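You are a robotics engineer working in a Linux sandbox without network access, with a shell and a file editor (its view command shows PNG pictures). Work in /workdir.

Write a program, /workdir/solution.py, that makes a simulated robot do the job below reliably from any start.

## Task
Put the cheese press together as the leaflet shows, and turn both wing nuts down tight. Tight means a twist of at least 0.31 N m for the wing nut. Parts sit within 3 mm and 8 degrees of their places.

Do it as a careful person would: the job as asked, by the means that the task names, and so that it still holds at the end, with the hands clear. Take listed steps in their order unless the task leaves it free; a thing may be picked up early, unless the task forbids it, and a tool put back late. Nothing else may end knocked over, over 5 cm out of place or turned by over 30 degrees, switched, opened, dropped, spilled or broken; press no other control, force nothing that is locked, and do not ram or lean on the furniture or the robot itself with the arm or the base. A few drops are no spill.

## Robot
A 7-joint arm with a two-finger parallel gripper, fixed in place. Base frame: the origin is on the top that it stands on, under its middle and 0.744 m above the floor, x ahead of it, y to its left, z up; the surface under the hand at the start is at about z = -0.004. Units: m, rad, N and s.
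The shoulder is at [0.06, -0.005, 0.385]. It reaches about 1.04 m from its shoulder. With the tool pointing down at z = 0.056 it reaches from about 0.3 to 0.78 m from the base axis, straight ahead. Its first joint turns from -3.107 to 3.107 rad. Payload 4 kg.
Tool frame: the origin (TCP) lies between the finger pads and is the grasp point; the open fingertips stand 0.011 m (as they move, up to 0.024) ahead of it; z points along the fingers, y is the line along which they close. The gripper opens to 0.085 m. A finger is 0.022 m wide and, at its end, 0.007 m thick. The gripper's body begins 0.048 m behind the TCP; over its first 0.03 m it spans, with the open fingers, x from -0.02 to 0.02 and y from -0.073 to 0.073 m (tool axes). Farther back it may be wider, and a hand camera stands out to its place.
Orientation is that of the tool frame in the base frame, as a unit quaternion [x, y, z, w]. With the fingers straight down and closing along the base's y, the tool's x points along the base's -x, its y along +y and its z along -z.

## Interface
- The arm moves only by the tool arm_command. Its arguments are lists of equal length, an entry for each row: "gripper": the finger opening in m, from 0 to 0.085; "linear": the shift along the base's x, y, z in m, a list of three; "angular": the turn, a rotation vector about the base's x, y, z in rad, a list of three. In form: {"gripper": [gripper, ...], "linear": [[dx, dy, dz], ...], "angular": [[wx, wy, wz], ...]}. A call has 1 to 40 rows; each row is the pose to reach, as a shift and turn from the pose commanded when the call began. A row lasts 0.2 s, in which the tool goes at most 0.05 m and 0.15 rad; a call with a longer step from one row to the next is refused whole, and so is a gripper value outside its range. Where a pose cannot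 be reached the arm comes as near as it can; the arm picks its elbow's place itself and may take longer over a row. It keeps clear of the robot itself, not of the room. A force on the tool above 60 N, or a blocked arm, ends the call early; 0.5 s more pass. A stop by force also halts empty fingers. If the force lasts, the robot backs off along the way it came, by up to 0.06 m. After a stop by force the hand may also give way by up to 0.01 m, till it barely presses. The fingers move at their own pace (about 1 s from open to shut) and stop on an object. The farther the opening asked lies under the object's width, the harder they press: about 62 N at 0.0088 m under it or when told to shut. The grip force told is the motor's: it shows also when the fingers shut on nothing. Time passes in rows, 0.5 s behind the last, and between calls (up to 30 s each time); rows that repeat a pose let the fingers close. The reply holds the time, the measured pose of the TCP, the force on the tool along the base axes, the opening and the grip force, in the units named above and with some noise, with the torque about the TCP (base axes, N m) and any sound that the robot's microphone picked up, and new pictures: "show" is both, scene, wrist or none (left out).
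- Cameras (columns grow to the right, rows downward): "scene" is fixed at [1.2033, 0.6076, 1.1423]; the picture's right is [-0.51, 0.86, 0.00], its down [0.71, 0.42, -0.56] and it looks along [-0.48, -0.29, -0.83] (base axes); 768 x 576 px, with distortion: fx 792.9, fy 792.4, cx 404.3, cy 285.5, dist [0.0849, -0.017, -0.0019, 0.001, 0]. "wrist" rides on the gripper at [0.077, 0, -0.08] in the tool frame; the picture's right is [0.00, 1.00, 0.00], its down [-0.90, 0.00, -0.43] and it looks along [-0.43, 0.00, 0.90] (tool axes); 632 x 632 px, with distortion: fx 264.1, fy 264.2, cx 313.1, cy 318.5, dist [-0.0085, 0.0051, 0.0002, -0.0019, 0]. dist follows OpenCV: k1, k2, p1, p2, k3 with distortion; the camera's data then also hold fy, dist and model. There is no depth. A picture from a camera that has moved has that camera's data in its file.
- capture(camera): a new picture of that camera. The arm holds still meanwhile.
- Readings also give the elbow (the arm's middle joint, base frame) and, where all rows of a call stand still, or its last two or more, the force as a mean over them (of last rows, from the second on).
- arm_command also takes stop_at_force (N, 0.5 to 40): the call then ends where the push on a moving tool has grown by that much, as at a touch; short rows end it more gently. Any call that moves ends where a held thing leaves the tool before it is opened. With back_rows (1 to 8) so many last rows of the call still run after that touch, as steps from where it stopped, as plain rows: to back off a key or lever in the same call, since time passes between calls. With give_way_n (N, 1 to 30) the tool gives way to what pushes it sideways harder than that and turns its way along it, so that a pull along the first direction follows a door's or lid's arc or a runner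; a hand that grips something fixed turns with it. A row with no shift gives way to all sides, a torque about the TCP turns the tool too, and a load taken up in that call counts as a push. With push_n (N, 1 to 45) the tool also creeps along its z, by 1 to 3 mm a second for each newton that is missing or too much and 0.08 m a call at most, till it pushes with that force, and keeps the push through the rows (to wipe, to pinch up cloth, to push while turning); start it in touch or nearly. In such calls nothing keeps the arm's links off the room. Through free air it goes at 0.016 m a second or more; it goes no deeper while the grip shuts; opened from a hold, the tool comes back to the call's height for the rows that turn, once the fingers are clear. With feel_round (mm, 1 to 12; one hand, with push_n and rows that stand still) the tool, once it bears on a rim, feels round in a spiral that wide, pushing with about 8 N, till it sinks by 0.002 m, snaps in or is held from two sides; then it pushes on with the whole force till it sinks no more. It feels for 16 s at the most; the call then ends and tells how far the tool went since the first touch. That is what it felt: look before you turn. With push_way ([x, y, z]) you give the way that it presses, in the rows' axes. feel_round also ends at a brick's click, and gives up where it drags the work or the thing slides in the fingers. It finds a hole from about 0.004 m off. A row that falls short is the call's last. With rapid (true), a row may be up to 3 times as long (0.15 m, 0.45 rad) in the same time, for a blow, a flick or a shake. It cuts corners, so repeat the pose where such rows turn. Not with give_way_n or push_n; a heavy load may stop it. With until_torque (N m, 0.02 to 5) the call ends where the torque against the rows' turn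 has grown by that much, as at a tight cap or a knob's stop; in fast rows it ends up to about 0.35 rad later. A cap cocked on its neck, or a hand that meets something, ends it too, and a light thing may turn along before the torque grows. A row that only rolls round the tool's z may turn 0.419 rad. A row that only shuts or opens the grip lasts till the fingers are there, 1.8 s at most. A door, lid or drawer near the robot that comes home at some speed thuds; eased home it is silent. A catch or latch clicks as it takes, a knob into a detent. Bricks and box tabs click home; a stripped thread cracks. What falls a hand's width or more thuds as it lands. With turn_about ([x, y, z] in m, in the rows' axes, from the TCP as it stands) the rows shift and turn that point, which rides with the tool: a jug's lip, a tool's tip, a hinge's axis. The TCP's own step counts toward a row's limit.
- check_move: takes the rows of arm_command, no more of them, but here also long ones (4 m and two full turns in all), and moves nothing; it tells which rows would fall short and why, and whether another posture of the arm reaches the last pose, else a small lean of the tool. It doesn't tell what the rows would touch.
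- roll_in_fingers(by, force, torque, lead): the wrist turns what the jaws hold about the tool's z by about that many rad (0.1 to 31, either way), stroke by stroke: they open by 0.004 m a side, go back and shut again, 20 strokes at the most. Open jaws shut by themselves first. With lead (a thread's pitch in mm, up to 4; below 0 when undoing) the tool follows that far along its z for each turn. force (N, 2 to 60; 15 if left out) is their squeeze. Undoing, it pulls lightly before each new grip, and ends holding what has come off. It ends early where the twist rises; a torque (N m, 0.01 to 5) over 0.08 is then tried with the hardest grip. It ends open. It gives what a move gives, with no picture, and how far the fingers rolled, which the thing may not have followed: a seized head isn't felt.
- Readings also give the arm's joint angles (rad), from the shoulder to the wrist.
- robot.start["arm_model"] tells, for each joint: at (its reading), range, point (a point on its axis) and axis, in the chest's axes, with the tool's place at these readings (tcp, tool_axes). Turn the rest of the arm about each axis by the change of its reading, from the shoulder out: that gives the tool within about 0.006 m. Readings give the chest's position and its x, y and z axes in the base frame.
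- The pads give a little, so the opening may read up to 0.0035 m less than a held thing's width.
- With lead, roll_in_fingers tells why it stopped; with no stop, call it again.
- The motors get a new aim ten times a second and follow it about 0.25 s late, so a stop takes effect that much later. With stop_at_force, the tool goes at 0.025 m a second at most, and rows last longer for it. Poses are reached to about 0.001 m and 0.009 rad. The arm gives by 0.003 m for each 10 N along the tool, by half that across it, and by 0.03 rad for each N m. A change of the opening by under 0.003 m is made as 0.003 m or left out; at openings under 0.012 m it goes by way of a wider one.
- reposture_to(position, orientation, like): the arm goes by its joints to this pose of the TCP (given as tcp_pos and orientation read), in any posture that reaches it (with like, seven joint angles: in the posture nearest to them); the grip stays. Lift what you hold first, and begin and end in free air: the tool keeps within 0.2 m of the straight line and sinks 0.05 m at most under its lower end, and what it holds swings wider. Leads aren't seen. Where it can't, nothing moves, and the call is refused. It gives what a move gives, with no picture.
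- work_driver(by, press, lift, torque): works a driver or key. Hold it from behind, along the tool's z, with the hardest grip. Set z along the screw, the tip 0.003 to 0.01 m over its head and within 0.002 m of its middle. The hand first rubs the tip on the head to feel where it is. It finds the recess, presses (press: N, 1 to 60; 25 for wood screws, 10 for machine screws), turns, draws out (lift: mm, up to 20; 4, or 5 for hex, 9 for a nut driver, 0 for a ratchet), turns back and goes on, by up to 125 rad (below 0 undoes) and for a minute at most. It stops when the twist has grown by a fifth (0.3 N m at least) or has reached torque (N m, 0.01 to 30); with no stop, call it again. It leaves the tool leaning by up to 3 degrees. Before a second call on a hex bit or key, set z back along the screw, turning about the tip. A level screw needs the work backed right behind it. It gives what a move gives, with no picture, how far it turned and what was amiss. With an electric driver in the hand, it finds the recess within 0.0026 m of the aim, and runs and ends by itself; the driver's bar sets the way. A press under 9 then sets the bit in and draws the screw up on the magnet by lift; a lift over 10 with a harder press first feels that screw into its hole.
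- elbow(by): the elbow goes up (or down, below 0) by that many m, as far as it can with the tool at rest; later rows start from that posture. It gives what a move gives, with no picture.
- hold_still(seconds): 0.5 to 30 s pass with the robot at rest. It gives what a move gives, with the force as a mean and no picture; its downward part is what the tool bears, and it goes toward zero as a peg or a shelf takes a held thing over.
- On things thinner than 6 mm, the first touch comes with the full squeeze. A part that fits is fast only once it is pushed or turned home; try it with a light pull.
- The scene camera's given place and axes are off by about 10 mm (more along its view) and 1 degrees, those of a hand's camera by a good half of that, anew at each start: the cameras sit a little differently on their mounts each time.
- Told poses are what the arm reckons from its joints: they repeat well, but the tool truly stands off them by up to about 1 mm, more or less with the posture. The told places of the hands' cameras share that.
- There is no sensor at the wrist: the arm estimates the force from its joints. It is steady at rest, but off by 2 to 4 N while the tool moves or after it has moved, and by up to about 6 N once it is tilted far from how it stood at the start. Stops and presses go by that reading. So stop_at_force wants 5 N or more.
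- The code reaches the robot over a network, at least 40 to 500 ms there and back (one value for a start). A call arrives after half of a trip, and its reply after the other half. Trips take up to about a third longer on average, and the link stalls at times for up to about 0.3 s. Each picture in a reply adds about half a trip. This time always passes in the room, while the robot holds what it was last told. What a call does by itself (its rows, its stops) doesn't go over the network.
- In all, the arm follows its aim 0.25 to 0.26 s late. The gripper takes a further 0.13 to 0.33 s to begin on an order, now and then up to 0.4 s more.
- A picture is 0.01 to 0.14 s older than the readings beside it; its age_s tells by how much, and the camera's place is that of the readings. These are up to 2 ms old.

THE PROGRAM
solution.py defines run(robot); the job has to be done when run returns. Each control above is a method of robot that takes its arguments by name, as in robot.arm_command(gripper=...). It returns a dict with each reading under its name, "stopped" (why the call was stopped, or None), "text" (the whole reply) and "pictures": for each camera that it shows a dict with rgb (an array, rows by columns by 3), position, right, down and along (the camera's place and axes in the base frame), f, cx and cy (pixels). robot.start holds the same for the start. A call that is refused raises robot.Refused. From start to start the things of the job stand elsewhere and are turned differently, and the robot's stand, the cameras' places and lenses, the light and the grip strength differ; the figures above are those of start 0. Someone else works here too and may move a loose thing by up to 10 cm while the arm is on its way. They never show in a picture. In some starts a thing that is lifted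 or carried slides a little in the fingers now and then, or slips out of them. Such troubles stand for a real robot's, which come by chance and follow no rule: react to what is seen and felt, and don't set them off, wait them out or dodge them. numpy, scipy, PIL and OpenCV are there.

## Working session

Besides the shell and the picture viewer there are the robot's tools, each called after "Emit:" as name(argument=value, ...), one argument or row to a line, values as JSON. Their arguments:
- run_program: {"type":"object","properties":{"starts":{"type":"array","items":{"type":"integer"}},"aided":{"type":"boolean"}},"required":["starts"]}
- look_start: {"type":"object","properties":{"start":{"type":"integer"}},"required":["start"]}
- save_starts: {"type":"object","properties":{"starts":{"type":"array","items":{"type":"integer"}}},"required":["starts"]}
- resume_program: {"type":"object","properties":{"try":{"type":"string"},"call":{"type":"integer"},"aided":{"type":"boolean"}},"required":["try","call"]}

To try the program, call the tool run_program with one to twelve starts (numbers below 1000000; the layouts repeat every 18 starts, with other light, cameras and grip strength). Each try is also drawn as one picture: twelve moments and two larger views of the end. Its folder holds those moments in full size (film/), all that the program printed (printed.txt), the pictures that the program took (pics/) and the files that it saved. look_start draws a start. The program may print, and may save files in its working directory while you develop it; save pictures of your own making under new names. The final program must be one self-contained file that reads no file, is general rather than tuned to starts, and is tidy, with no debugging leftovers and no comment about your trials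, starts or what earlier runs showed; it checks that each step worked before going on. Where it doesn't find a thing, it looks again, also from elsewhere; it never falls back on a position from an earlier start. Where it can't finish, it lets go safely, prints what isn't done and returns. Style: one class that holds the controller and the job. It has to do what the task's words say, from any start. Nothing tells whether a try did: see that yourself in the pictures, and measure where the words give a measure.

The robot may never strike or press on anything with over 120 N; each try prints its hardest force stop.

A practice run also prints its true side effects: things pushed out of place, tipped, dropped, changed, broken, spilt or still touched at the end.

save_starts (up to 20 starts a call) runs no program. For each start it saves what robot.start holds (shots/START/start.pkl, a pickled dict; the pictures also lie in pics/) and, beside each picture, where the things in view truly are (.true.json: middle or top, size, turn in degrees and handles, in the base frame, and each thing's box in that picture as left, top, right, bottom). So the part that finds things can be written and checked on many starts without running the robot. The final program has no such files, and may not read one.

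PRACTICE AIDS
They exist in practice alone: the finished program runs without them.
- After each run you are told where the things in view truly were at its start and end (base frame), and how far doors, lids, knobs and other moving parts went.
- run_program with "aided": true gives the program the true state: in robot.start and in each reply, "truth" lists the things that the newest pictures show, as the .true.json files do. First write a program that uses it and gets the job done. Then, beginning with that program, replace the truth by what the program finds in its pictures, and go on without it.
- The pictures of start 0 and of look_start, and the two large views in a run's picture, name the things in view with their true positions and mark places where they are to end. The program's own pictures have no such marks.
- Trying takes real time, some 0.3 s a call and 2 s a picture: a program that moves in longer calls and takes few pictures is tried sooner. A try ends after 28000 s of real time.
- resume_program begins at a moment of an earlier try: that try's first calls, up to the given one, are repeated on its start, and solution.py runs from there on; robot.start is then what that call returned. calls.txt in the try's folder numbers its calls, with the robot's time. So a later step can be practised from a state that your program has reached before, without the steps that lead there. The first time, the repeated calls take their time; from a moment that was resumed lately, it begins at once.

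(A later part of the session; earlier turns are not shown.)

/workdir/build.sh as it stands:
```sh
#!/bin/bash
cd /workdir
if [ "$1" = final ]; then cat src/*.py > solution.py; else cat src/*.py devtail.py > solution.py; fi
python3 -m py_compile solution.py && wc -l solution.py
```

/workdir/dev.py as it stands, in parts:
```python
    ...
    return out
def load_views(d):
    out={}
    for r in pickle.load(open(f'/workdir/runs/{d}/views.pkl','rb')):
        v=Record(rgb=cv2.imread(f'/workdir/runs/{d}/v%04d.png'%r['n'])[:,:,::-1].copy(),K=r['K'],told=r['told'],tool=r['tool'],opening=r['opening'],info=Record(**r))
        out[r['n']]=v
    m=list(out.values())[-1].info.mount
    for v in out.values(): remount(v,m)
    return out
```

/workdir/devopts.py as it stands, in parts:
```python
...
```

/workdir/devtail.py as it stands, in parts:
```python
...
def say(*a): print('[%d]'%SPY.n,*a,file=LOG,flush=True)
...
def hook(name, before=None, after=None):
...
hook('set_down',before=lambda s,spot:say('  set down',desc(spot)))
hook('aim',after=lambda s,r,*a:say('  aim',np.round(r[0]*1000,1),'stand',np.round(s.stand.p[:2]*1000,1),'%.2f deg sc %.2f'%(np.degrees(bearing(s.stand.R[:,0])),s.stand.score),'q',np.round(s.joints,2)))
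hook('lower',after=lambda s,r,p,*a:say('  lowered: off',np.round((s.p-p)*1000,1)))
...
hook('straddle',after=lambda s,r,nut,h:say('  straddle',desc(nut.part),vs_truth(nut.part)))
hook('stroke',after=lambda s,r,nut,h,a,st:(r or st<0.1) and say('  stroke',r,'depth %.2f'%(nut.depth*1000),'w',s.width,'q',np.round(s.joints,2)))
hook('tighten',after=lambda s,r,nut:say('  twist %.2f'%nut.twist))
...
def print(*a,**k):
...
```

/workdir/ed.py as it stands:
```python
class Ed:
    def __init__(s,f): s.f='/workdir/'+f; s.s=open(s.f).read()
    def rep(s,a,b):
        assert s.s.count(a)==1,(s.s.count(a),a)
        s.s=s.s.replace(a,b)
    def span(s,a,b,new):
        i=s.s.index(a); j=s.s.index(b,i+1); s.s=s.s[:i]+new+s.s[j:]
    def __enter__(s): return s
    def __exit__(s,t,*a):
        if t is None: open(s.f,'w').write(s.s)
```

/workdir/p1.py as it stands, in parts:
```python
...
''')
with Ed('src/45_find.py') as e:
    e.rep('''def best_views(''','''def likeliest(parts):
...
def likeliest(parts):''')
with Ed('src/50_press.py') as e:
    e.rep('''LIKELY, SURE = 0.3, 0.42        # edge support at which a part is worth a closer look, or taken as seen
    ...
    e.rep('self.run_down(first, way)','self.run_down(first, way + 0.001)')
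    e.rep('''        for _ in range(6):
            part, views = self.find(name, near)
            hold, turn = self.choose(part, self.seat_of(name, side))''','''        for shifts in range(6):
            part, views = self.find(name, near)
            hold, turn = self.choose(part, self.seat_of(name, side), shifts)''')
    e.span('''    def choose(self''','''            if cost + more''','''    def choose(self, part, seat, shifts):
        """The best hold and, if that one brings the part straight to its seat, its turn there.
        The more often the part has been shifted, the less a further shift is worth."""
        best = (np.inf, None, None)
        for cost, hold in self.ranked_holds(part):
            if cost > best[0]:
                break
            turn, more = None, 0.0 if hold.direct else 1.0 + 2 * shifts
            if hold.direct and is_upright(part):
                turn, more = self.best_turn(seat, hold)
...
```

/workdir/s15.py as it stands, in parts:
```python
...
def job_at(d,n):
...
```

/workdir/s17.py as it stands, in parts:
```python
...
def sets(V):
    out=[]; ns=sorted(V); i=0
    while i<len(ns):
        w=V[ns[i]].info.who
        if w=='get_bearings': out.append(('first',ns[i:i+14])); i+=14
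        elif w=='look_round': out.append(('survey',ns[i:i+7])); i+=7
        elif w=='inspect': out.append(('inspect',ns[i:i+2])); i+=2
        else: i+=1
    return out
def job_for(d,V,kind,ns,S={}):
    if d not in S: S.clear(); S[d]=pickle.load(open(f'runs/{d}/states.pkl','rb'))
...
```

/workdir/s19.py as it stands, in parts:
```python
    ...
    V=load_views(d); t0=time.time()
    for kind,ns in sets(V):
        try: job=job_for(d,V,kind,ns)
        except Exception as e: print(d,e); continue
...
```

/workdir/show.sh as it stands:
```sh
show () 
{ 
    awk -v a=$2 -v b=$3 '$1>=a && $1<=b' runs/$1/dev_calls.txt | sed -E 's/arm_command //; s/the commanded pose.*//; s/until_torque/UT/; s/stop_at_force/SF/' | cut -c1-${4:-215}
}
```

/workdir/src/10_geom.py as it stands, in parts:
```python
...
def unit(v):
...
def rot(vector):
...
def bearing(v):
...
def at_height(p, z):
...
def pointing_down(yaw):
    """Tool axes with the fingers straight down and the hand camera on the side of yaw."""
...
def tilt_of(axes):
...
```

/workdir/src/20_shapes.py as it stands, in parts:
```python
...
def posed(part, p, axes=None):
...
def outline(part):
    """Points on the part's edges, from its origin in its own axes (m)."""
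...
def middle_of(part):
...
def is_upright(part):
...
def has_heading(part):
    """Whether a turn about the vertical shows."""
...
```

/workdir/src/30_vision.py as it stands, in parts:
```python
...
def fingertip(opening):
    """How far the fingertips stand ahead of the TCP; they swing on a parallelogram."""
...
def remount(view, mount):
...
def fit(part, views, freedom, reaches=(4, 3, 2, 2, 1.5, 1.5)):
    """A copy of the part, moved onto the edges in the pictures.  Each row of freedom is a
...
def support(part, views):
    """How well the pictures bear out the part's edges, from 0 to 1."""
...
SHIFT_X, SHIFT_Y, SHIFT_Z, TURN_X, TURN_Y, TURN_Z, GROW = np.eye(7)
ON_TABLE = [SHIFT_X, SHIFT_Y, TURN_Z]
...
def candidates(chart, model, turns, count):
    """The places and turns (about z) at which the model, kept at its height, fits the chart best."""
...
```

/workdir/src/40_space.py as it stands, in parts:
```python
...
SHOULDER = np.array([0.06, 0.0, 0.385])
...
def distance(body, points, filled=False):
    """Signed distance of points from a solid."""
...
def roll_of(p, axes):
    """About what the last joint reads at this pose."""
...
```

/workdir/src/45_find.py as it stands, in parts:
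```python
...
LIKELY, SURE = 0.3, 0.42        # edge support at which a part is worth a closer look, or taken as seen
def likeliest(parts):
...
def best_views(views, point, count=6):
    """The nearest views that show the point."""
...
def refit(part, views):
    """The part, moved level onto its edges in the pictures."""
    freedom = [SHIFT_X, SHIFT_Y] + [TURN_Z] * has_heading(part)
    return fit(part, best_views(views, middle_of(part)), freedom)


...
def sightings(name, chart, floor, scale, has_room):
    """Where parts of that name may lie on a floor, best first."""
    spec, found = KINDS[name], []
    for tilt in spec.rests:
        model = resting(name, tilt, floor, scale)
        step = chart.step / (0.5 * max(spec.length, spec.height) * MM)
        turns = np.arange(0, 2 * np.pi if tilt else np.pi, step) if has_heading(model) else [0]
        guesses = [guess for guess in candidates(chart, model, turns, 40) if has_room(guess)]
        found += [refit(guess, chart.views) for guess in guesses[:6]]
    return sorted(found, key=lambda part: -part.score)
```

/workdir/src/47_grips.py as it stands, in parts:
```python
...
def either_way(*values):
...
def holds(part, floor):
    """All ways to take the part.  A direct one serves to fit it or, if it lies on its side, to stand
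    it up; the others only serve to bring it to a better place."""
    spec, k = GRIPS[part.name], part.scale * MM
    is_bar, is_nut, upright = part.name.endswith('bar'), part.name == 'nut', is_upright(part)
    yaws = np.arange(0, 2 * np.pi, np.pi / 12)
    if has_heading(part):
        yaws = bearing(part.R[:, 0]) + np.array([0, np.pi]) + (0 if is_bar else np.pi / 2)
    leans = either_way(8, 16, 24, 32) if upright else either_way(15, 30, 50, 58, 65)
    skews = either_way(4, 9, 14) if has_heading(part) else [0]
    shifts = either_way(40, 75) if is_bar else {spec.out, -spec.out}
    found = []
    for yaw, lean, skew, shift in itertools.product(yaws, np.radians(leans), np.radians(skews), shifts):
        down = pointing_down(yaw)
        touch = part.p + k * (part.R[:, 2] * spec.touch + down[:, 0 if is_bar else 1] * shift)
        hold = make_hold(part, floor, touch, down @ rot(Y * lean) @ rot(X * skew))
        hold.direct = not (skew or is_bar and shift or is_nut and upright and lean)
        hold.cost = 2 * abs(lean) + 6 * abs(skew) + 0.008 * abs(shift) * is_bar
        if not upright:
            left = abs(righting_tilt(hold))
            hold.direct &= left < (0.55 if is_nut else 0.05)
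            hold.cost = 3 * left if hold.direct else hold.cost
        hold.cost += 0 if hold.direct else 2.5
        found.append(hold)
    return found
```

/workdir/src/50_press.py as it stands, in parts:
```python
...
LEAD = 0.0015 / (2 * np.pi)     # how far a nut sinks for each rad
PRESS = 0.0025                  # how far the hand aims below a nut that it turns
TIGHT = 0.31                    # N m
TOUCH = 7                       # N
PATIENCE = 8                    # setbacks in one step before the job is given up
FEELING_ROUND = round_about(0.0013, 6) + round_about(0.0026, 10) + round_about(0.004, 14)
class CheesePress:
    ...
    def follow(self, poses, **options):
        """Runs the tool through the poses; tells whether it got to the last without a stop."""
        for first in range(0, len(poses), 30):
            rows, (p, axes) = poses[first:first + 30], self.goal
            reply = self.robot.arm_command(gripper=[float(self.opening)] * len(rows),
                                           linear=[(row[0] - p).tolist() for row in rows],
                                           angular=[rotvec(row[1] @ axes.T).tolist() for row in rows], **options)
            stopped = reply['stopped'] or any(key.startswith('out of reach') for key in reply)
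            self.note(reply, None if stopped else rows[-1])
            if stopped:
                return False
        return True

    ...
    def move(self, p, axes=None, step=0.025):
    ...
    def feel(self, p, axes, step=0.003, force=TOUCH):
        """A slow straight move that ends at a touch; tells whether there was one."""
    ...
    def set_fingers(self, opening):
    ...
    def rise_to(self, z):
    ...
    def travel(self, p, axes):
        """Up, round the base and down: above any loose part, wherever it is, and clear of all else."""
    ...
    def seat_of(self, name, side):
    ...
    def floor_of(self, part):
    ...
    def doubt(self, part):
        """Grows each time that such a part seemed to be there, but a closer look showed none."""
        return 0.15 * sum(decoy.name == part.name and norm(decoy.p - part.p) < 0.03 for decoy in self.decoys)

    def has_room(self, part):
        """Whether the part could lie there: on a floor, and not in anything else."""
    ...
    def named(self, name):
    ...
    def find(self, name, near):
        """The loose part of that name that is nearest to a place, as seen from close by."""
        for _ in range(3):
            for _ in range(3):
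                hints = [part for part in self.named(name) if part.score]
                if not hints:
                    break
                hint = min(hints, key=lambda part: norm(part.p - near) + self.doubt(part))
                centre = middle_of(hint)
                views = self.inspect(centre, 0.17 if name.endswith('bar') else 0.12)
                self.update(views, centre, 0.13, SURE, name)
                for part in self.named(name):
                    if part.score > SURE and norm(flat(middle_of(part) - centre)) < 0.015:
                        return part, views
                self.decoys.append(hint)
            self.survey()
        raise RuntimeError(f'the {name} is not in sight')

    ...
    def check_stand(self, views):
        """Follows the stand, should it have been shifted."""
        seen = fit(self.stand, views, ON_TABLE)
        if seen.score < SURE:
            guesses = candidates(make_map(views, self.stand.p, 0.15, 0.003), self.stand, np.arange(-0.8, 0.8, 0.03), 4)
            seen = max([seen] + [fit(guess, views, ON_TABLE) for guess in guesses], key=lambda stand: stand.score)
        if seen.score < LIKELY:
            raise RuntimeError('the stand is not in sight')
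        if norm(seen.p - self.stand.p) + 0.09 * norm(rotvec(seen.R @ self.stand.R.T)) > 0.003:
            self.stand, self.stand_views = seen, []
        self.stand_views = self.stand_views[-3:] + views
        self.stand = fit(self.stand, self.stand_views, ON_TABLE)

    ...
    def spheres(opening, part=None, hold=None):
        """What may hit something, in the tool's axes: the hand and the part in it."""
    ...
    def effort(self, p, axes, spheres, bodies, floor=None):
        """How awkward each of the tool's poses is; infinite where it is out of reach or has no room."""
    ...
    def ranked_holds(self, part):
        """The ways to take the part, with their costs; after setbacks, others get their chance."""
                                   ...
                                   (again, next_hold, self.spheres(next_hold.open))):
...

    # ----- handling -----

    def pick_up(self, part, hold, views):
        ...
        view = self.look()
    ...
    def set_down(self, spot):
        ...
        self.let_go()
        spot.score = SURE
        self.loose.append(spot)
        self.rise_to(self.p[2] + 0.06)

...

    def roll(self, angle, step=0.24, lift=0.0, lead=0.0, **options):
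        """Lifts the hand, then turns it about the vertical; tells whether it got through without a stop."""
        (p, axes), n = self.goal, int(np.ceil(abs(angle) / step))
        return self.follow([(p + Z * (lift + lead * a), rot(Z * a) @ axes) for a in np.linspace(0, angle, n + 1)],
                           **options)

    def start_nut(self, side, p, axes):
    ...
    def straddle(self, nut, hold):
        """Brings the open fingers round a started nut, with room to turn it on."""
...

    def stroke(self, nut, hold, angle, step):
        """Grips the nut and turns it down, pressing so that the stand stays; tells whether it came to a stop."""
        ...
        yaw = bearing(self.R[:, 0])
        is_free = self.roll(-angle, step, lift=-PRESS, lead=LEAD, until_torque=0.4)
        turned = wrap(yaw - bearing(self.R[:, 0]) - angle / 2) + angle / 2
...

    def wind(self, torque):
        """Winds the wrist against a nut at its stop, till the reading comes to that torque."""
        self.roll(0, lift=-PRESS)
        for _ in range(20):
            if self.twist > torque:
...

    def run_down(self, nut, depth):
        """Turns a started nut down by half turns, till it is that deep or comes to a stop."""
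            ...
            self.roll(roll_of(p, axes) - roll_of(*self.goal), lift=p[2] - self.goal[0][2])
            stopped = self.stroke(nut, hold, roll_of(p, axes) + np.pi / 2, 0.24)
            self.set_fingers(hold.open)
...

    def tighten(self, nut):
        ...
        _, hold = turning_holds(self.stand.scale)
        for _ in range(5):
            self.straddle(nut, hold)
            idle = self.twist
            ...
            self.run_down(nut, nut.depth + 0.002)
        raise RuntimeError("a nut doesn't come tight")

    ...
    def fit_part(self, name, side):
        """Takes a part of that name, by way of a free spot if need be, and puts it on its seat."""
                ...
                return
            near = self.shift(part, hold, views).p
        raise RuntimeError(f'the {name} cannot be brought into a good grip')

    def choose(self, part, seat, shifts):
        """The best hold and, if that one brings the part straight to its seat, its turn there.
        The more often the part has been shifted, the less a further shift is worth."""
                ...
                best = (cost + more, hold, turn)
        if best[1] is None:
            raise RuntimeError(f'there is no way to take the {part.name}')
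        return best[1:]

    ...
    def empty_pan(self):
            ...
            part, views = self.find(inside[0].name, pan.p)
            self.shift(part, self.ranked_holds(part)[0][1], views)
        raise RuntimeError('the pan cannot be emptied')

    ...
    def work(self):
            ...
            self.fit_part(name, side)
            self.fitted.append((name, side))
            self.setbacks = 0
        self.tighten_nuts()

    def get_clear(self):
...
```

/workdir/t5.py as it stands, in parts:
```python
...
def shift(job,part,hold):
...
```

```bash
cd /workdir && . ./show.sh; show 030_start9 596 663 150 | sed -E 's/q \[.*//' ; cat /tmp/bash_jobs.1000/2a2a53a56a8d/stdout | tail -3
```

```text
596 2 {} t 1417.8 [0.423, 0.1384, 0.224] F [2.1, -0.36, 1.94] T [0.04, 0.14, -0.02] w 0.0465 45.8 
597 15 {'UT': 0.4} t 1422.7 [0.4235, 0.1373, 0.2235] F [1.1, -1.4, 8.9] T [-0.24, 0.03, 0.14] w 0.0465 45.2 
598 2 {} t 1424.8 [0.4235, 0.1373, 0.2234] F [1.24, 1.7, 1.86] T [-0.24, -0.03, 0.09] w 0.0564 0.0 
599 15 {} t 1428.6 [0.4236, 0.1386, 0.223] F [1.1, -0.6, 0.4] T [0.08, 0.03, 0.06] w 0.0564 0.0 
600 2 {} t 1430.3 [0.4231, 0.1385, 0.2234] F [1.14, -0.79, 1.25] T [0.2, 0.19, -0.01] w 0.0465 44.7 
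601 15 {'UT': 0.4} t 1434.5 [0.4235, 0.1372, 0.2224] F [1.9, -1.6, 7.3] T [-0.18, 0.16, 0.18] w 0.0465 44.6 
602 2 {} t 1436.5 [0.4234, 0.1371, 0.2224] F [1.76, 1.2, 0.76] T [-0.16, 0.09, 0.1] w 0.0564 0.0 
603 15 {} t 1440.3 [0.4228, 0.1382, 0.2224] F [2.2, -0.3, 0.9] T [0.03, 0.13, 0.1] w 0.0564 0.2 
604 2 {} t 1442.1 [0.423, 0.1384, 0.2224] F [2.17, -0.17, 1.51] T [-0.03, 0.21, 0.02] w 0.0465 45.3 
605 15 {'UT': 0.4} t 1444.9 [0.4243, 0.1388, 0.2218] F [3.5, -0.8, 0.4] T [0.04, 0.44, -0.02] w 0.0465 46.2 
606 2 {} t 1446.5 [0.4243, 0.1388, 0.2218] F [2.75, -0.26, 0.02] T [0.02, 0.4, 0.04] w 0.0568 0.1 
608 12 {} t 1451.7 [0.4228, 0.1363, 0.2239] F [1.4, 0.7, 1.6] T [-0.11, -0.06, 0.14] w 0.0568 0.0 
609 1 {'SF': 7} t 1452.6 [0.4228, 0.1374, 0.2224] F [1.6, -0.2, 2.5] T [0.04, -0.01, 0.13] w 0.0568 0.0 
610 2 {} t 1454.9 [0.4233, 0.1375, 0.2226] F [2.29, 0.12, 2.55] T [0.01, 0.03, 0.2] w 0.0191 73.5 
611 30 {'UT': 0.4} t 1459.6 [0.4231, 0.1377, 0.2228] F [2.8, 0.6, 0.9] T [-0.11, 0.2, 0.11] w 0.0188 70.9 
612 1 {} t 1460.6 [0.4231, 0.1377, 0.2228] F [1.0, -0.2, 5.5] T [-0.13, 0.22, 0.1] w 0.0188 70.9 
613 2 {} t 1461.7 [0.4231, 0.1377, 0.2228] F [0.5, -0.3, 7.9] T [-0.18, 0.24, 0.11] w 0.0188 70.7 
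614 2 {} t 1462.9 [0.4231, 0.1377, 0.2228] F [0.6, -0.4, 7.9] T [-0.17, 0.24, 0.32] w 0.0188 71.1 
615 2 {} t 1464.1 [0.4231, 0.1377, 0.2228] F [0.4, -1.0, 8.4] T [-0.15, 0.24, 0.61] w 0.0188 71.0 
616 2 {} t 1465.2 [0.4231, 0.1377, 0.2228] F [0.9, -1.1, 8.5] T [-0.11, 0.32, 0.61] w 0.0188 70.9 
617 2 {} t 1466.4 [0.4231, 0.1377, 0.2228] F [0.6, -1.1, 8.5] T [-0.16, 0.25, 0.87] w 0.0188 71.1 
618 2 {} t 1468.9 [0.4231, 0.1377, 0.2227] F [1.66, 0.38, 1.11] T [-0.22, 0.16, 0.06] w 0.0564 0.0 
619 2 {} t 1470.0 [0.4232, 0.1378, 0.2655] F [1.7, 0.6, -1.5] T [-0.02, 0.21, 0.02] w 0.0564 0.0 
620 10 {} t 1472.8 [0.2768, 0.0192, 0.2626] F [2.91, 0.44, 1.13] T [-0.13, 0.22, -0.12] w 0.0564 0.0 
622 2 {} t 1476.5 [0.2763, 0.0161, 0.2624] F [2.6, 1.1, 1.9] T [-0.11, 0.21, 0.08] w 0.0564 0.0 
623 9 {'SF': 7} t 1479.0 [0.2763, 0.0167, 0.2221] F [1.0, 0.1, 3.0] T [-0.01, 0.09, 0.05] w 0.0564 0.1 
624 1 {} t 1480.0 [0.2764, 0.0166, 0.2224] F [0.91, 0.23, 2.92] T [-0.01, 0.05, 0.06] w 0.0564 0.1 
625 2 {} t 1482.0 [0.2762, 0.0168, 0.2224] F [1.04, 0.45, 2.44] T [-0.05, 0.01, 0.25] w 0.0459 41.5 
626 15 {'UT': 0.4} t 1486.0 [0.2766, 0.019, 0.2219] F [1.3, 7.9, 9.1] T [0.01, 0.22, 0.17] w 0.0459 41.4 
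627 2 {} t 1488.4 [0.2757, 0.0203, 0.2216] F [2.97, -0.45, 0.9] T [0.11, 0.14, 0.06] w 0.0568 0.1 
628 15 {} t 1492.2 [0.2765, 0.0163, 0.2214] F [2.0, -0.1, 0.2] T [-0.09, 0.09, 0.03] w 0.0568 0.1 
629 2 {} t 1494.2 [0.276, 0.0163, 0.2216] F [2.02, 0.0, 0.72] T [-0.11, 0.26, 0.12] w 0.0459 41.1 
630 15 {'UT': 0.4} t 1498.3 [0.2765, 0.0195, 0.221] F [-0.8, 8.6, 12.5] T [0.0, 0.31, 0.05] w 0.0459 41.7 
631 2 {} t 1500.9 [0.2758, 0.0203, 0.2209] F [2.49, -0.17, 1.1] T [0.13, 0.17, 0.08] w 0.0568 0.0 
632 15 {} t 1504.7 [0.2768, 0.0167, 0.2204] F [1.9, -0.3, 2.0] T [0.0, 0.11, 0.13] w 0.0568 0.2 
633 2 {} t 1506.7 [0.2761, 0.0163, 0.2208] F [0.43, 0.29, 2.81] T [-0.04, 0.07, 0.1] w 0.0459 47.7 
634 15 {'UT': 0.4} t 1510.1 [0.2761, 0.0183, 0.2201] F [2.7, 0.3, 0.6] T [-0.11, 0.04, -0.03] w 0.0459 46.3 
635 2 {} t 1511.5 [0.2751, 0.0187, 0.2199] F [2.07, -0.74, 1.14] T [0.16, 0.15, 0.13] w 0.0564 0.0 
637 13 {} t 1516.9 [0.2747, 0.0175, 0.2248] F [1.9, 0.4, 0.5] T [-0.16, 0.08, 0.04] w 0.0564 0.1 
638 1 {'SF': 7} t 1517.9 [0.2752, 0.0178, 0.2261] F [1.0, 0.2, 0.3] T [0.0, 0.06, -0.01] w 0.0564 0.1 
639 2 {} t 1520.1 [0.2761, 0.0177, 0.2261] F [2.71, 0.03, 0.2] T [-0.11, -0.16, 0.02] w 0.0188 65.7 
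640 30 {'UT': 0.4} t 1524.5 [0.2762, 0.0182, 0.2261] F [1.9, 1.2, 2.3] T [-0.18, -0.02, 0.18] w 0.0185 63.5 
641 1 {} t 1525.4 [0.2762, 0.0182, 0.2261] F [0.0, 0.4, 10.9] T [-0.17, 0.02, 0.16] w 0.0185 63.5 
642 2 {} t 1526.6 [0.2762, 0.0182, 0.2261] F [-0.7, -0.1, 15.3] T [-0.08, 0.07, 0.27] w 0.0185 63.8 
643 2 {} t 1527.7 [0.276, 0.0183, 0.2259] F [-0.9, -0.1, 14.9] T [-0.09, 0.02, 0.34] w 0.0185 63.4 
644 2 {} t 1528.9 [0.276, 0.0183, 0.2259] F [-0.8, -0.4, 15.0] T [-0.09, 0.03, 0.51] w 0.0185 63.2 
645 2 {} t 1530.0 [0.276, 0.0183, 0.2259] F [-0.8, -0.4, 15.1] T [-0.1, 0.02, 0.55] w 0.0185 63.8 
646 2 {} t 1531.2 [0.2761, 0.0183, 0.2259] F [-0.6, -0.6, 14.9] T [-0.07, 0.0, 0.6] w 0.0185 63.8 
647 2 {} t 1532.3 [0.2761, 0.0184, 0.2259] F [-0.7, -0.8, 14.6] T [-0.11, -0.01, 0.72] w 0.0185 63.6 
648 2 {} t 1534.5 [0.2761, 0.0184, 0.2259] F [1.62, 1.13, 1.52] T [-0.18, 0.16, 0.06] w 0.0561 0.0 
649 2 {} t 1535.7 [0.276, 0.0186, 0.2648] F [1.7, -0.3, -1.0] T [0.03, 0.11, 0.01] w 0.0561 0.1 
650 10 {} t 1538.5 [0.4229, 0.1367, 0.2635] F [1.59, -0.67, 0.53] T [0.07, -0.15, -0.08] w 0.0561 0.0 
652 3 {} t 1542.2 [0.4236, 0.1353, 0.2637] F [2.7, -1.5, 0.0] T [0.22, 0.16, -0.07] w 0.0561 0.1 
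653 9 {'SF': 7} t 1544.7 [0.4233, 0.1353, 0.221] F [2.4, -0.7, 1.2] T [0.17, 0.15, -0.03] w 0.0561 0.0 
654 2 {} t 1547.1 [0.4236, 0.1349, 0.221] F [2.66, -0.9, 0.77] T [0.06, 0.28, 0.15] w 0.0195 77.8 
655 30 {'UT': 0.4} t 1550.0 [0.4236, 0.1354, 0.2211] F [3.1, -0.8, 1.5] T [0.18, 0.19, 0.04] w 0.0191 77.5 
656 1 {} t 1550.9 [0.4236, 0.1354, 0.2211] F [2.2, -1.6, 6.3] T [0.2, 0.28, 0.04] w 0.0191 77.8 
657 2 {} t 1552.1 [0.4236, 0.1354, 0.2211] F [2.0, -1.5, 6.2] T [0.19, 0.23, 0.04] w 0.0191 77.5 
658 2 {} t 1553.3 [0.4236, 0.1354, 0.2211] F [1.7, -2.1, 8.8] T [0.19, 0.29, 0.21] w 0.0191 77.4 
659 2 {} t 1554.5 [0.4236, 0.1354, 0.2211] F [1.7, -2.3, 8.7] T [0.21, 0.26, 0.52] w 0.0191 77.7 
660 2 {} t 1555.6 [0.4236, 0.1354, 0.2211] F [1.9, -2.2, 8.8] T [0.19, 0.28, 0.5] w 0.0191 77.6 
661 2 {} t 1556.8 [0.4237, 0.1354, 0.2212] F [2.5, -2.3, 8.6] T [0.17, 0.29, 0.72] w 0.0191 77.7 
662 2 {} t 1559.0 [0.4237, 0.1354, 0.2211] F [3.07, -0.88, 1.11] T [0.12, 0.16, 0.14] w 0.0568 0.1 
663 2 {} t 1560.2 [0.4231, 0.1355, 0.2659] F [2.1, 0.4, -0.4] T [-0.03, 0.15, 0.06] w 0.0568 0.1 
030_start13 253.2700424194336
030_start14 36.57449221611023
030_start15 52.21133089065552
```

```bash
cd /workdir && cat /tmp/bash_jobs.1000/2a2a53a56a8d/stdout | tail -3; ls v/n?.pkl && python3 s20.py
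```

```text
030_start13 253.2700424194336
030_start14 36.57449221611023
030_start15 52.21133089065552ls: cannot access 'v/n?.pkl': No such file or directory
```

```bash
cd /workdir && cat /tmp/bash_jobs.1000/2a2a53a56a8d/stdout | tail -3; cat /tmp/bash_jobs.1000/2a2a53a56a8d/stderr | tail; ps aux | grep s19 | head; ls v/n?.pkl; ls runs/028_start11/v*.png | wc -l;  ls runs/030_start17/v*.png | wc -l; free -m
```

```text
030_start13 253.2700424194336
030_start14 36.57449221611023
030_start15 52.21133089065552
agent     4548  2.8  0.0   4320   360 ?        S    12:45   0:00 grep s19
381
295
               total        used        free      shared  buff/cache   available
Mem:            3984        3899          85          13          48          85
Swap:              0           0           0ls: cannot access 'v/n?.pkl': No such file or directory
```

```bash
cd /workdir && kill 4327 4328; sleep 2; python3 - <<'E'
from ed import Ed
with Ed('dev.py') as e:
    e.span("def load_views(d):","    return out\n","XXX") if False else None
s=open('dev.py').read(); i=s.index('def load_views')
s=s[:i]+'''class Views:
    def __init__(s,d):
        s.d=d; s.r={r['n']:r for r in pickle.load(open(f'/workdir/runs/{d}/views.pkl','rb'))}; s.m=list(s.r.values())[-1]['mount']
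    def __iter__(s): return iter(s.r)
    def __contains__(s,n): return n in s.r
    def who(s,n): return s.r[n]['who']
    def __getitem__(s,n):
        r=s.r[n]; v=Record(rgb=cv2.imread(f'/workdir/runs/{s.d}/v%04d.png'%n)[:,:,::-1].copy(),K=r['K'],told=r['told'],tool=r['tool'],opening=r['opening'],info=Record(**r))
        remount(v,s.m); return v
load_views=Views
'''
open('dev.py','w').write(s)
with Ed('s17.py') as e: e.rep("w=V[ns[i]].info.who","w=V.who(ns[i])")
with Ed('s19.py') as e:
    e.rep("    for kind,ns in sets(V):\n","    cnt=0\n    for kind,ns in sets(V)[:45]:\n        cnt+=kind=='survey'\n        if kind=='survey' and cnt>4: continue\n")
E
(OMP_NUM_THREADS=1 timeout 1500 python3 s19.py v/n1.pkl 030_start{5,6,8,9,11,13,14,15,17} & OMP_NUM_THREADS=1 timeout 1500 python3 s19.py v/n2.pkl 030_start28 028_start{0,2,6,7,8,9,11,12}; wait) > o1.txt 2>&1; python3 s20.py
```

```text
Still running in the background as job /tmp/bash_jobs.1000/f47d5b17c92d (pid 4571).
```

```bash
cat /tmp/bash_jobs.1000/f47d5b17c92d/stdout /tmp/bash_jobs.1000/f47d5b17c92d/stderr | cut -c1-200
```

```text
first score 36 true low [0.4  0.41 0.41 0.44 0.45 0.45 0.45 0.45] med 0.49 | false high [0.43 0.41 0.38 0.36 0.36 0.36 0.36 0.36] [0.3  0.28]
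first 2nd   36 true low [0.44 0.44 0.44 0.46 0.46 0.47 0.48 0.5 ] med 0.53 | false high [0.47 0.43 0.41 0.4  0.39 0.39 0.39 0.38] [0.35 0.31]
first -cl   36 true low [0.22 0.23 0.24 0.26 0.26 0.26 0.26 0.27] med 0.31 | false high [0.23 0.22 0.21 0.21 0.16 0.16 0.16 0.16] [0.12 0.08]
first -.5cl 36 true low [0.32 0.32 0.32 0.35 0.35 0.35 0.36 0.36] med 0.40 | false high [0.32 0.32 0.3  0.28 0.26 0.25 0.25 0.24] [0.21 0.18]
first -out  36 true low [0.4  0.41 0.41 0.44 0.45 0.45 0.45 0.45] med 0.49 | false high [0.43 0.36 0.36 0.36 0.36 0.35 0.33 0.31] [0.3  0.27]
first nview 36 true low [0.4  0.41 0.41 0.44 0.45 0.45 0.45 0.45] med 0.49 | false high [0.43 0.36 0.36 0.36 0.36 0.35 0.33 0.33] [0.3  0.28]
out of true [-0.00639871 -0.00497786 -0.00495807 -0.00435907 -0.00434731]
   F 030_start13 31 [ 0.175 -0.149  0.006] 119 0.43 [0.47 0.36 0.39 0.51 0.44] cl 0.22 out -0.02
   F 028_start2 31 [ 0.749 -0.116  0.003] 97 0.41 [0.41] cl 0.18 out 0.24
   F 028_start9 33 [ 0.754 -0.147  0.003] 97 0.38 [0.38] cl 0.16 out 0.24
   F 030_start5 31 [0.622 0.102 0.004] 97 0.36 [0.43 0.36 0.33 0.33 0.38 0.39] cl 0.22 out -0.00
   F 030_start13 31 [ 0.177 -0.148  0.007] 97 0.36 [0.27 0.46 0.37 0.36 0.35] cl 0.20 out -0.02
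   F 030_start13 31 [0.564 0.087 0.011] 97 0.36 [0.37 0.38 0.33 0.33 0.35 0.39] cl 0.23 out -0.12
   F 030_start9 32 [ 0.754 -0.147  0.003] 97 0.36 [0.36] cl 0.15 out 0.24
   F 030_start5 31 [0.607 0.101 0.004] 97 0.36 [0.33 0.41 0.31 0.34 0.3  0.44] cl 0.22 out -0.00
   F 030_start5 31 [0.633 0.103 0.003] 119 0.35 [0.34 0.29 0.42 0.32 0.39 0.36] cl 0.21 out -0.00
   F 028_start0 31 [ 0.595 -0.209  0.005] 97 0.33 [0.33 0.34] cl 0.19 out 0.20
   F 030_start11 31 [0.614 0.031 0.012] 97 0.33 [0.29 0.28 0.31 0.38 0.39 0.3 ] cl 0.24 out -0.12
   F 028_start0 31 [ 0.546 -0.21   0.005] 97 0.32 [0.36 0.28] cl 0.17 out 0.20
   F 028_start2 31 [ 0.586 -0.302  0.006] 0 0.32 [0.32] cl 0.18 out 0.36
   F 030_start28 33 [ 0.11  -0.385  0.009] 0 0.32 [0.32] cl 0.18 out 0.35
  MISS 030_start17 survey 190 [0.542, 0.445, 0.015] -126.0 39 None
  MISS 030_start17 survey 207 [0.542, 0.445, 0.015] -126.0 39 None
  MISS 030_start17 survey 227 [0.542, 0.445, 0.015] -126.0 39 None
  MISS 030_start17 survey 245 [0.542, 0.445, 0.015] -126.0 39 None
  MISS 030_start28 survey 468 [0.815, 0.182, 0.004] 96.0 119 (array([0.808, 0.183, 0.005]), 119, 0.3)
survey score 64 true low [0.39 0.4  0.41 0.41 0.41 0.41 0.42 0.43] med 0.48 | false high [0.59 0.58 0.58 0.56 0.5  0.49 0.47 0.46] [0.4  0.35]
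survey 2nd   64 true low [0.41 0.42 0.42 0.42 0.43 0.43 0.43 0.44] med 0.51 | false high [0.37 0.36 0.36 0.36 0.34 0.34 0.33 0.33] [0.3  0.25]
survey -cl   64 true low [0.2  0.23 0.23 0.24 0.24 0.24 0.25 0.25] med 0.29 | false high [0.42 0.4  0.38 0.37 0.34 0.3  0.3  0.26] [0.22 0.18]
survey -.5cl 64 true low [0.29 0.32 0.32 0.32 0.33 0.33 0.34 0.34] med 0.39 | false high [0.5  0.49 0.48 0.45 0.44 0.39 0.37 0.37] [0.3  0.26]
survey -out  64 true low [0.39 0.4  0.41 0.41 0.41 0.41 0.42 0.43] med 0.48 | false high [0.5  0.46 0.46 0.44 0.43 0.42 0.41 0.4 ] [0.35 0.29]
survey nview 64 true low [0.39 0.4  0.41 0.41 0.41 0.41 0.42 0.43] med 0.48 | false high [0.5  0.46 0.42 0.41 0.41 0.41 0.4  0.4 ] [0.34 0.31]
out of true [-0.00441863 -0.0044146   0.00194821  0.00269639  0.00278096]
   F 030_start28 232 [ 0.208 -0.219  0.006] 97 0.59 [0.59] cl 0.20 out 0.16
   F 030_start28 437 [ 0.208 -0.219  0.006] 97 0.58 [0.58] cl 0.16 out 0.16
   F 030_start28 468 [ 0.209 -0.219  0.006] 97 0.58 [0.58] cl 0.20 out 0.16
   F 030_start28 199 [ 0.209 -0.218  0.006] 97 0.56 [0.56] cl 0.22 out 0.16
   F 030_start9 357 [0.293 0.036 0.037] 119 0.5 [0.5  0.12] cl 0.14 out -0.09
   F 030_start28 199 [ 0.197 -0.227  0.005] 119 0.49 [0.49] cl 0.23 out 0.18
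   F 028_start11 426 [0.086 0.435 0.007] 119 0.47 [0.47] cl 0.17 out 0.39
   F 030_start13 494 [ 0.17  -0.153  0.006] 119 0.46 [0.46 0.16] cl 0.20 out -0.01
   F 028_start7 314 [ 0.333 -0.114  0.003] 97 0.46 [0.46] cl 0.29 out -0.05
   F 030_start17 227 [0.759 0.001 0.008] 97 0.45 [0.45] cl 0.21 out 0.30
   F 030_start28 468 [ 0.197 -0.227  0.005] 119 0.45 [0.45] cl 0.22 out 0.18
   F 030_start11 208 [0.096 0.435 0.007] 119 0.45 [0.45] cl 0.15 out 0.39
   F 030_start28 232 [ 0.196 -0.227  0.005] 119 0.45 [0.45] cl 0.22 out 0.18
   F 030_start28 437 [ 0.197 -0.227  0.005] 119 0.43 [0.43] cl 0.20 out 0.18
  MISS 030_start17 inspect 172 [0.542, 0.445, 0.015] -126.0 39 None
inspect score 76 true low [0.31 0.37 0.4  0.43 0.44 0.44 0.45 0.45] med 0.52 | false high [0.58 0.56 0.52 0.48 0.47 0.47 0.47 0.47] [0.39 0.37]
inspect 2nd   76 true low [0.27 0.28 0.28 0.35 0.4  0.41 0.42 0.42] med 0.50 | false high [0.57 0.48 0.47 0.4  0.4  0.39 0.39 0.38] [0.36 0.34]
inspect -cl   76 true low [0.16 0.23 0.25 0.29 0.3  0.31 0.32 0.32] med 0.39 | false high [0.46 0.45 0.39 0.34 0.34 0.33 0.33 0.3 ] [0.2  0.17]
inspect -.5cl 76 true low [0.23 0.3  0.33 0.36 0.38 0.38 0.38 0.39] med 0.46 | false high [0.52 0.51 0.45 0.4  0.4  0.4  0.39 0.39] [0.29 0.27]
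inspect -out  76 true low [0.31 0.37 0.4  0.43 0.44 0.44 0.45 0.45] med 0.52 | false high [0.58 0.56 0.52 0.48 0.47 0.47 0.47 0.45] [0.28 0.1 ]
inspect nview 76 true low [0.31 0.37 0.4  0.43 0.44 0.44 0.45 0.45] med 0.52 | false high [0.58 0.52 0.47 0.47 0.45 0.44 0.41 0.41] [0.39 0.37]
out of true [-0.00648122 -0.00625676 -0.00489267 -0.004533   -0.00107197]
   F 030_start9 322 [0.595 0.273 0.006] 0 0.58 [0.57 0.59] cl 0.13 out -0.12
   F 030_start17 132 [0.618 0.35  0.011] 0 0.56 [0.56] cl 0.12 out -0.06
   F 028_start0 381 [0.734 0.097 0.009] 0 0.52 [0.55 0.48] cl 0.13 out -0.10
   F 030_start13 631 [ 0.182 -0.141  0.006] 119 0.48 [0.48] cl 0.20 out -0.04
   F 030_start28 621 [ 0.211 -0.221  0.005] 119 0.47 [0.47] cl 0.20 out 0.16
   F 028_start0 363 [0.734 0.098 0.009] 0 0.47 [0.39 0.56] cl 0.15 out -0.10
   F 030_start13 432 [0.575 0.001 0.01 ] 0 0.47 [0.47 0.47] cl 0.15 out -0.14
   F 030_start13 610 [ 0.183 -0.141  0.006] 119 0.47 [0.47] cl 0.17 out -0.04
   F 030_start13 428 [0.699 0.082 0.01 ] 0 0.45 [0.37 0.54] cl 0.12 out -0.13
   F 030_start9 361 [0.183 0.005 0.006] 0 0.44 [0.   0.44] cl 0.10 out -0.03
   F 030_start13 657 [ 0.182 -0.141  0.006] 119 0.43 [0.43] cl 0.18 out -0.04
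   F 028_start11 389 [ 0.082 -0.397  0.008] 97 0.41 [0.39 0.44] cl 0.22 out 0.37
   F 028_start11 547 [ 0.095 -0.397  0.008] 97 0.41 [0.4  0.42] cl 0.23 out 0.36
   F 028_start11 547 [ 0.082 -0.396  0.008] 97 0.41 [0.4  0.41] cl 0.23 out 0.37
```

```bash
cd /workdir && cat > p2.py <<'E'
from ed import Ed
with Ed('src/45_find.py') as e:
    e.rep('''    """The part, moved level onto its edges in the pictures."""
    freedom = [SHIFT_X, SHIFT_Y] + [TURN_Z] * has_heading(part)
    return fit(part, best_views(views, middle_of(part)), freedom)
''','''    """The part, moved level onto its edges in the pictures.  Of several pictures, two must bear it out."""
    showing = best_views(views, middle_of(part))
    part = fit(part, showing, [SHIFT_X, SHIFT_Y] + [TURN_Z] * has_heading(part))
    if len(views) > 1:
        part.score = min(part.score, 0.1 + sorted([support(part, [view]) for view in showing] + [0, 0])[-2])
    return part
''')
    e.rep('''        guesses = [guess for guess in candidates(chart, model, turns, 40) if has_room(guess)]
        found += [refit(guess, chart.views) for guess in guesses[:6]]
''','''        for sector in np.array_split(turns, min(len(turns), 6)):
            guesses = filter(has_room, candidates(chart, model, sector, 40))
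            found += [refit(guess, chart.views) for guess in itertools.islice(guesses, 4 if len(turns) > 1 else 6)]
''')
with Ed('src/47_grips.py') as e:
    e.rep("leans = either_way(8, 16, 24, 32) if upright","leans = either_way(8, 16, 24, 32, 40, 48) if upright")
    e.s+='''

def hooks(part, floor, back):
    """Tool poses and an opening with which the fingers' edges stand just behind the part, on that side."""
    points, across = outline(part) @ part.R.T, np.cross(Z, back)
    top = part.p[2] + points[:, 2].max()
    z = np.clip(top - 0.007, floor + 0.0025, floor + 0.01)
    edge = at_height(part.p + back * (points @ back).max() + across * (middle_of(part) - part.p) @ across, z)
    poses = []
    for lean, flip in itertools.product(np.radians((0, 15, 30, 40, 48, 55)), (0, np.pi)):
        leaning = rot(-across * lean)
        axes = leaning @ pointing_down(bearing(back) + flip)
        poses.append((edge + back * ((top - z) * np.tan(lean) + 0.006) + leaning @ back * 0.011, axes))
    opening = min(0.5 * np.ptp(points @ across), 0.06)
    tips, axes = map(np.array, zip(*poses))
    return tips - axes[..., 2] * fingertip(opening), axes, opening
'''
    e.rep("across * (middle_of(part) - part.p) @ across, z)","across * np.dot(middle_of(part) - part.p, across), z)")
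with Ed('src/50_press.py') as e:
    e.rep("PRESS = 0.0025  ","PRESS = 0.003   ")
    e.rep("PATIENCE = 8 ","ROWS = 40                       # in one call\nPATIENCE = 8 ")
    e.rep('''range(0, len(poses), 30):
            rows, (p, axes) = poses[first:first + 30], self.goal''','''range(0, len(poses), ROWS):
            rows, (p, axes) = poses[first:first + ROWS], self.goal''')
    e.rep("return 0.15 * sum(decoy","return 0.08 * sum(decoy")
    e.rep("hints = [part for part in self.named(name) if part.score]","hints = [part for part in self.named(name) if part.score or not self.doubt(part)]")
    e.rep('''        """Follows the stand, should it have been shifted."""
        seen = fit(self.stand, views, ON_TABLE)
''','''        """Follows the stand, should it have been shifted, or turned along with a nut."""
        seen = fit(self.stand, views, ON_TABLE)
        for side, angle in itertools.product(self.nuts if len(self.nuts) > 1 else [], np.arange(0.025, 0.3, 0.025)):
            rod, turn = self.seat_of('nut', side).p, rot(-Z * angle)
            guess = fit(posed(self.stand, rod + turn @ (self.stand.p - rod), turn @ self.stand.R), views, ON_TABLE)
            seen = guess if guess.score > seen.score + 0.01 else seen
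''')
    e.rep('''            seen = max([seen] + [fit(guess, views, ON_TABLE) for guess in guesses], key=lambda stand: stand.score)
''','''            seen = likeliest([seen] + [fit(guess, views, ON_TABLE) for guess in guesses])
''')
    e.rep('''    # ----- handling -----
''','''    def best_drag(self, part):
        """The tool's pose, opening and shift that draw the part to where it can be taken."""
        floor, points, ways = self.floor_of(part), part.p + outline(part) @ part.R.T, []
        bodies = self.bodies(floor=floor)
        first = bearing(part.R[:, 0] if has_heading(part) else part.p - SHOULDER)
        for back in map(heading, first + np.arange(4) * np.pi / 2):
            p, axes, opening = hooks(part, floor, back)
            costs = tilt_of(-axes)
            for way in np.arange(0, 0.17, 0.02):
                costs += self.effort(p - back * way, axes, self.spheres(opening), bodies, floor) / (1 + 100 * way) + 0.2
                costs += 2 * sum(distance(body, points - back * way).min() < -0.002 for body in bodies)
                if np.isinf(costs).all():
                    break
                if way and self.ranked_holds(posed(part, part.p - back * (way - 0.015))):
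                    best = np.argmin(costs)
                    ways.append((costs[best], p[best], axes[best], opening, -back * way))
                    break
        if not ways:
            raise RuntimeError(f'there is no way to take the {part.name}')
        return min(ways, key=lambda way: way[0])[1:]

    # ----- handling -----

    def drag(self, part):
        """Draws a part that lies out of reach, or too close to something, along the table."""
        self.loose = [other for other in self.loose if other is not part]
        self.decoys.append(part)
        p, axes, self.opening, shift = self.best_drag(part)
        self.travel(p + Z * 0.04, axes)
        if self.feel(p, axes):
            self.move(self.p + Z * 0.001)
        self.feel(self.goal[0] + shift, axes, force=12)
        moved = posed(part, part.p + shift)
        moved.score = SURE
        self.loose.append(moved)
        self.move(self.p - unit(shift) * 0.004)
        self.rise_to(self.p[2] + 0.06)
        return moved
''')
    e.rep('''    def roll(self, angle, step=0.24, lift=0.0, lead=0.0, **options):
        """Lifts the hand, then turns it about the vertical; tells whether it got through without a stop."""
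        (p, axes), n = self.goal, int(np.ceil(abs(angle) / step))
        return self.follow([(p + Z * (lift + lead * a), rot(Z * a) @ axes) for a in np.linspace(0, angle, n + 1)],
                           **options)
''','''    def roll(self, angle, lift=0.0, lead=0.0, rows=None, **options):
        """Lifts the hand, then turns it about the vertical; tells whether it got through without a stop."""
        (p, axes), angles = self.goal, np.linspace(0, angle, rows or int(np.ceil(abs(angle) / 0.24)) + 1)
        return self.follow([(p + Z * (lift + lead * a), rot(Z * a) @ axes) for a in angles], **options)

    def mean_twist(self):
        readings = []
        for _ in range(4):
            self.roll(0)
            readings.append(self.twist)
        return np.mean(readings)
''')
    e.rep("def stroke(self, nut, hold, angle, step):","def stroke(self, nut, hold, angle):")
    e.rep("self.roll(-angle, step, lift=-PRESS, lead=LEAD, until_torque=0.4)","self.roll(-angle, lift=-PRESS, lead=LEAD, rows=ROWS, until_torque=0.4)")
    e.rep("roll_of(p, axes) + np.pi / 2, 0.24)","roll_of(p, axes) + np.pi / 2)")
    e.span("        self.roll(0, lift=-PRESS)\n        for _ in range(20)","    def run_down",'''        self.roll(0, lift=-2 * PRESS)
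        for _ in range(25):
            if self.twist > torque and self.mean_twist() > torque:
                break
            self.roll(-0.008)

''')
    e.span("        for _ in range(5):\n            self.straddle(nut, hold)","        raise RuntimeError(\"a nut doesn't come",'''        for _ in range(6):
            self.straddle(nut, hold)
            idle = self.mean_twist()
            if not self.stroke(nut, hold, 0.8):
                self.set_fingers(hold.open)
                self.run_down(nut, nut.depth + 0.002)
                continue
            self.wind(idle + 1.8 * TIGHT)
            nut.twist = self.mean_twist()
            self.set_fingers(hold.open)
            nut.twist -= self.mean_twist()
            if nut.twist > 1.4 * TIGHT:
                return
''')
    e.rep('''            near = self.shift(part, hold, views).p
''','''            near = (self.shift(part, hold, views) if hold else self.drag(part)).p
''')
    e.rep('''        """The best hold and, if that one''','''        """The best hold, if any, and, if that one''')
    e.rep('''        if best[1] is None:
            raise RuntimeError(f'there is no way to take the {part.name}')
''','')
    e.rep('''            self.shift(part, self.ranked_holds(part)[0][1], views)
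''','''            for _, hold in self.ranked_holds(part)[:1]:
                self.shift(part, hold, views)
''')
    e.rep('''                    self.fitted.append((name, side))

    def give_up''','''                    self.fitted.append((name, side))
                    self.setbacks = 0

    def give_up''')
    e.rep('''        spot.score = SURE
        self.loose.append(spot)
''','''        if is_upright(spot) or tilt_of(spot.R) < 1:
            spot = posed(spot, at_height(spot.p, self.table), rot(Z * bearing(spot.R[:, 0])))
        spot.score = SURE
        self.loose.append(spot)
'''.replace("is_upright(spot) or ",""))
with Ed('devtail.py') as e:
    e.rep("hook('aim'","hook('best_drag',after=lambda s,r,part:say('  drag',np.round(r[0],3),'lean %.0f'%np.degrees(tilt_of(-r[1])),r[2],np.round(r[3],3)))\nhook('aim'")
E
python3 p2.py && echo "def main(job): job.assemble()" > devopts.py && ./build.sh && cat > t6.py <<'E'
from t5 import *
from s17 import job_at
for d,n in (('030_start5',271),('030_start11',208)):
    S=pickle.load(open(f'runs/{d}/states.pkl','rb')); n2=[k for k in sorted(S) if k>=n and any(p.name=='pressure bar' and p.score>0.42 and p.p[0]>0.86 for p in pickle.loads(S[k])['loose'])][0]
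    job=job_at(d,n2); part=job.named('pressure bar')[0]; job.setbacks=0; t=time.time()
    print(d,n2,part.p,len(job.ranked_holds(part))); job.loose=[o for o in job.loose if o is not part]
    p,a,o,s=job.best_drag(part); print(p,np.degrees(tilt_of(-a)),o,s,time.time()-t)
E
python3 t6.py; tail -5 runs/030_start5/log.txt; grep -n "pressure\|Setback\|RECOVER" runs/030_start11/log.txt | head -12;  grep -n "pressure\|Setback\|RECOVER" runs/030_start5/log.txt | head -14
```

```text
1749 solution.py
030_start5 271 [ 0.8718 -0.0532 -0.0042] 0
[ 0.8975 -0.0569  0.0274] 29.999999999999993 0.06 [-0.0396  0.0057 -0.    ] 0.18358445167541504
030_start11 208 [ 0.9305 -0.0249  0.0001] 0
[ 0.9549 -0.0299  0.0315] 40.00000000000001 0.06 [-0.0784  0.016  -0.    ] 0.24402952194213867
[421] ===== ('pressure bar', 0) t 871.0
[427] found pressure bar [872.2 -53.1   4.2] yaw 82 tilt 0 sc 0.68 (err [-0.8 -0.1  1.2] yaw 82 tilt 0)
[427] >>> Setback: there is no way to take the pressure bar.
[429] >>> Not done: fitting the pressure bar, fitting the spring, fitting the spring, fitting the top bar, fitting the collar, fitting the collar, fitting the nut, fitting the nut, turning the wing nuts down tight.
[429] end t 888.9 real 893
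12:[68] >>> Setback: the pan slipped out of the fingers.
13:[68] RECOVER t 155.5
48:[182] ===== ('pressure bar', 0) t 379.9
49:[186] found pressure bar [861.5  13.    8.8] yaw 77 tilt 0 sc 0.66 (err [-0.5 -0.   0.8] yaw 77 tilt 0)
51:[188] >>> Setback: the pressure bar is no longer where it was.
52:[188] RECOVER t 398.7
54:[208] ===== ('pressure bar', 0) t 433.7
55:[214] found pressure bar [930.8 -24.7   8.8] yaw 78 tilt 0 sc 0.72 (err [-0.2  0.3  0.8] yaw 78 tilt 0)
56:[214] >>> Setback: there is no way to take the pressure bar.
57:[214] RECOVER t 448.6
59:[234] ===== ('pressure bar', 0) t 479.9
60:[240] found pressure bar [930.6 -24.6   8.8] yaw 78 tilt 0 sc 0.71 (err [-0.4  0.4  0.8] yaw 78 tilt 0)
13:[75] >>> Setback: the pan has slid in the fingers.
14:[75] RECOVER t 180.3
23:[121] >>> Setback: the pan has slid in the fingers.
24:[121] RECOVER t 278.5
60:[240] ===== ('pressure bar', 0) t 524.4
61:[244] found pressure bar [825.1 -22.7   4.2] yaw 86 tilt 0 sc 0.60 (err [0.1 0.3 1.2] yaw 87 tilt 0)
63:[252] >>> Setback: the fingers missed the pressure bar.
64:[252] RECOVER t 554.1
66:[271] ===== ('pressure bar', 0) t 594.8
67:[277] found pressure bar [872.3 -53.1   4.2] yaw 82 tilt 0 sc 0.67 (err [-0.7 -0.1  1.2] yaw 82 tilt 0)
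68:[277] >>> Setback: there is no way to take the pressure bar.
69:[277] RECOVER t 611.1
71:[295] ===== ('pressure bar', 0) t 644.2
72:[301] found pressure bar [872.3 -53.1   4.2] yaw 82 tilt 0 sc 0.68 (err [-0.7 -0.1  1.2] yaw 82 tilt 0)
```

```bash
cd /workdir && cat > devopts.py <<'E'
RESUME=('030_start11',208)
def main(job): job.fit_part('pressure bar',0)
E
python3 - <<'E'
from ed import Ed
with Ed('devtail.py') as e:
    e.rep("lambda s,r,nut,h,a,st:(r or st<0.1) and","lambda s,r,nut,h,a:(r or h.width<0.03) and")
E
./build.sh
```

```text
1749 solution.py
```

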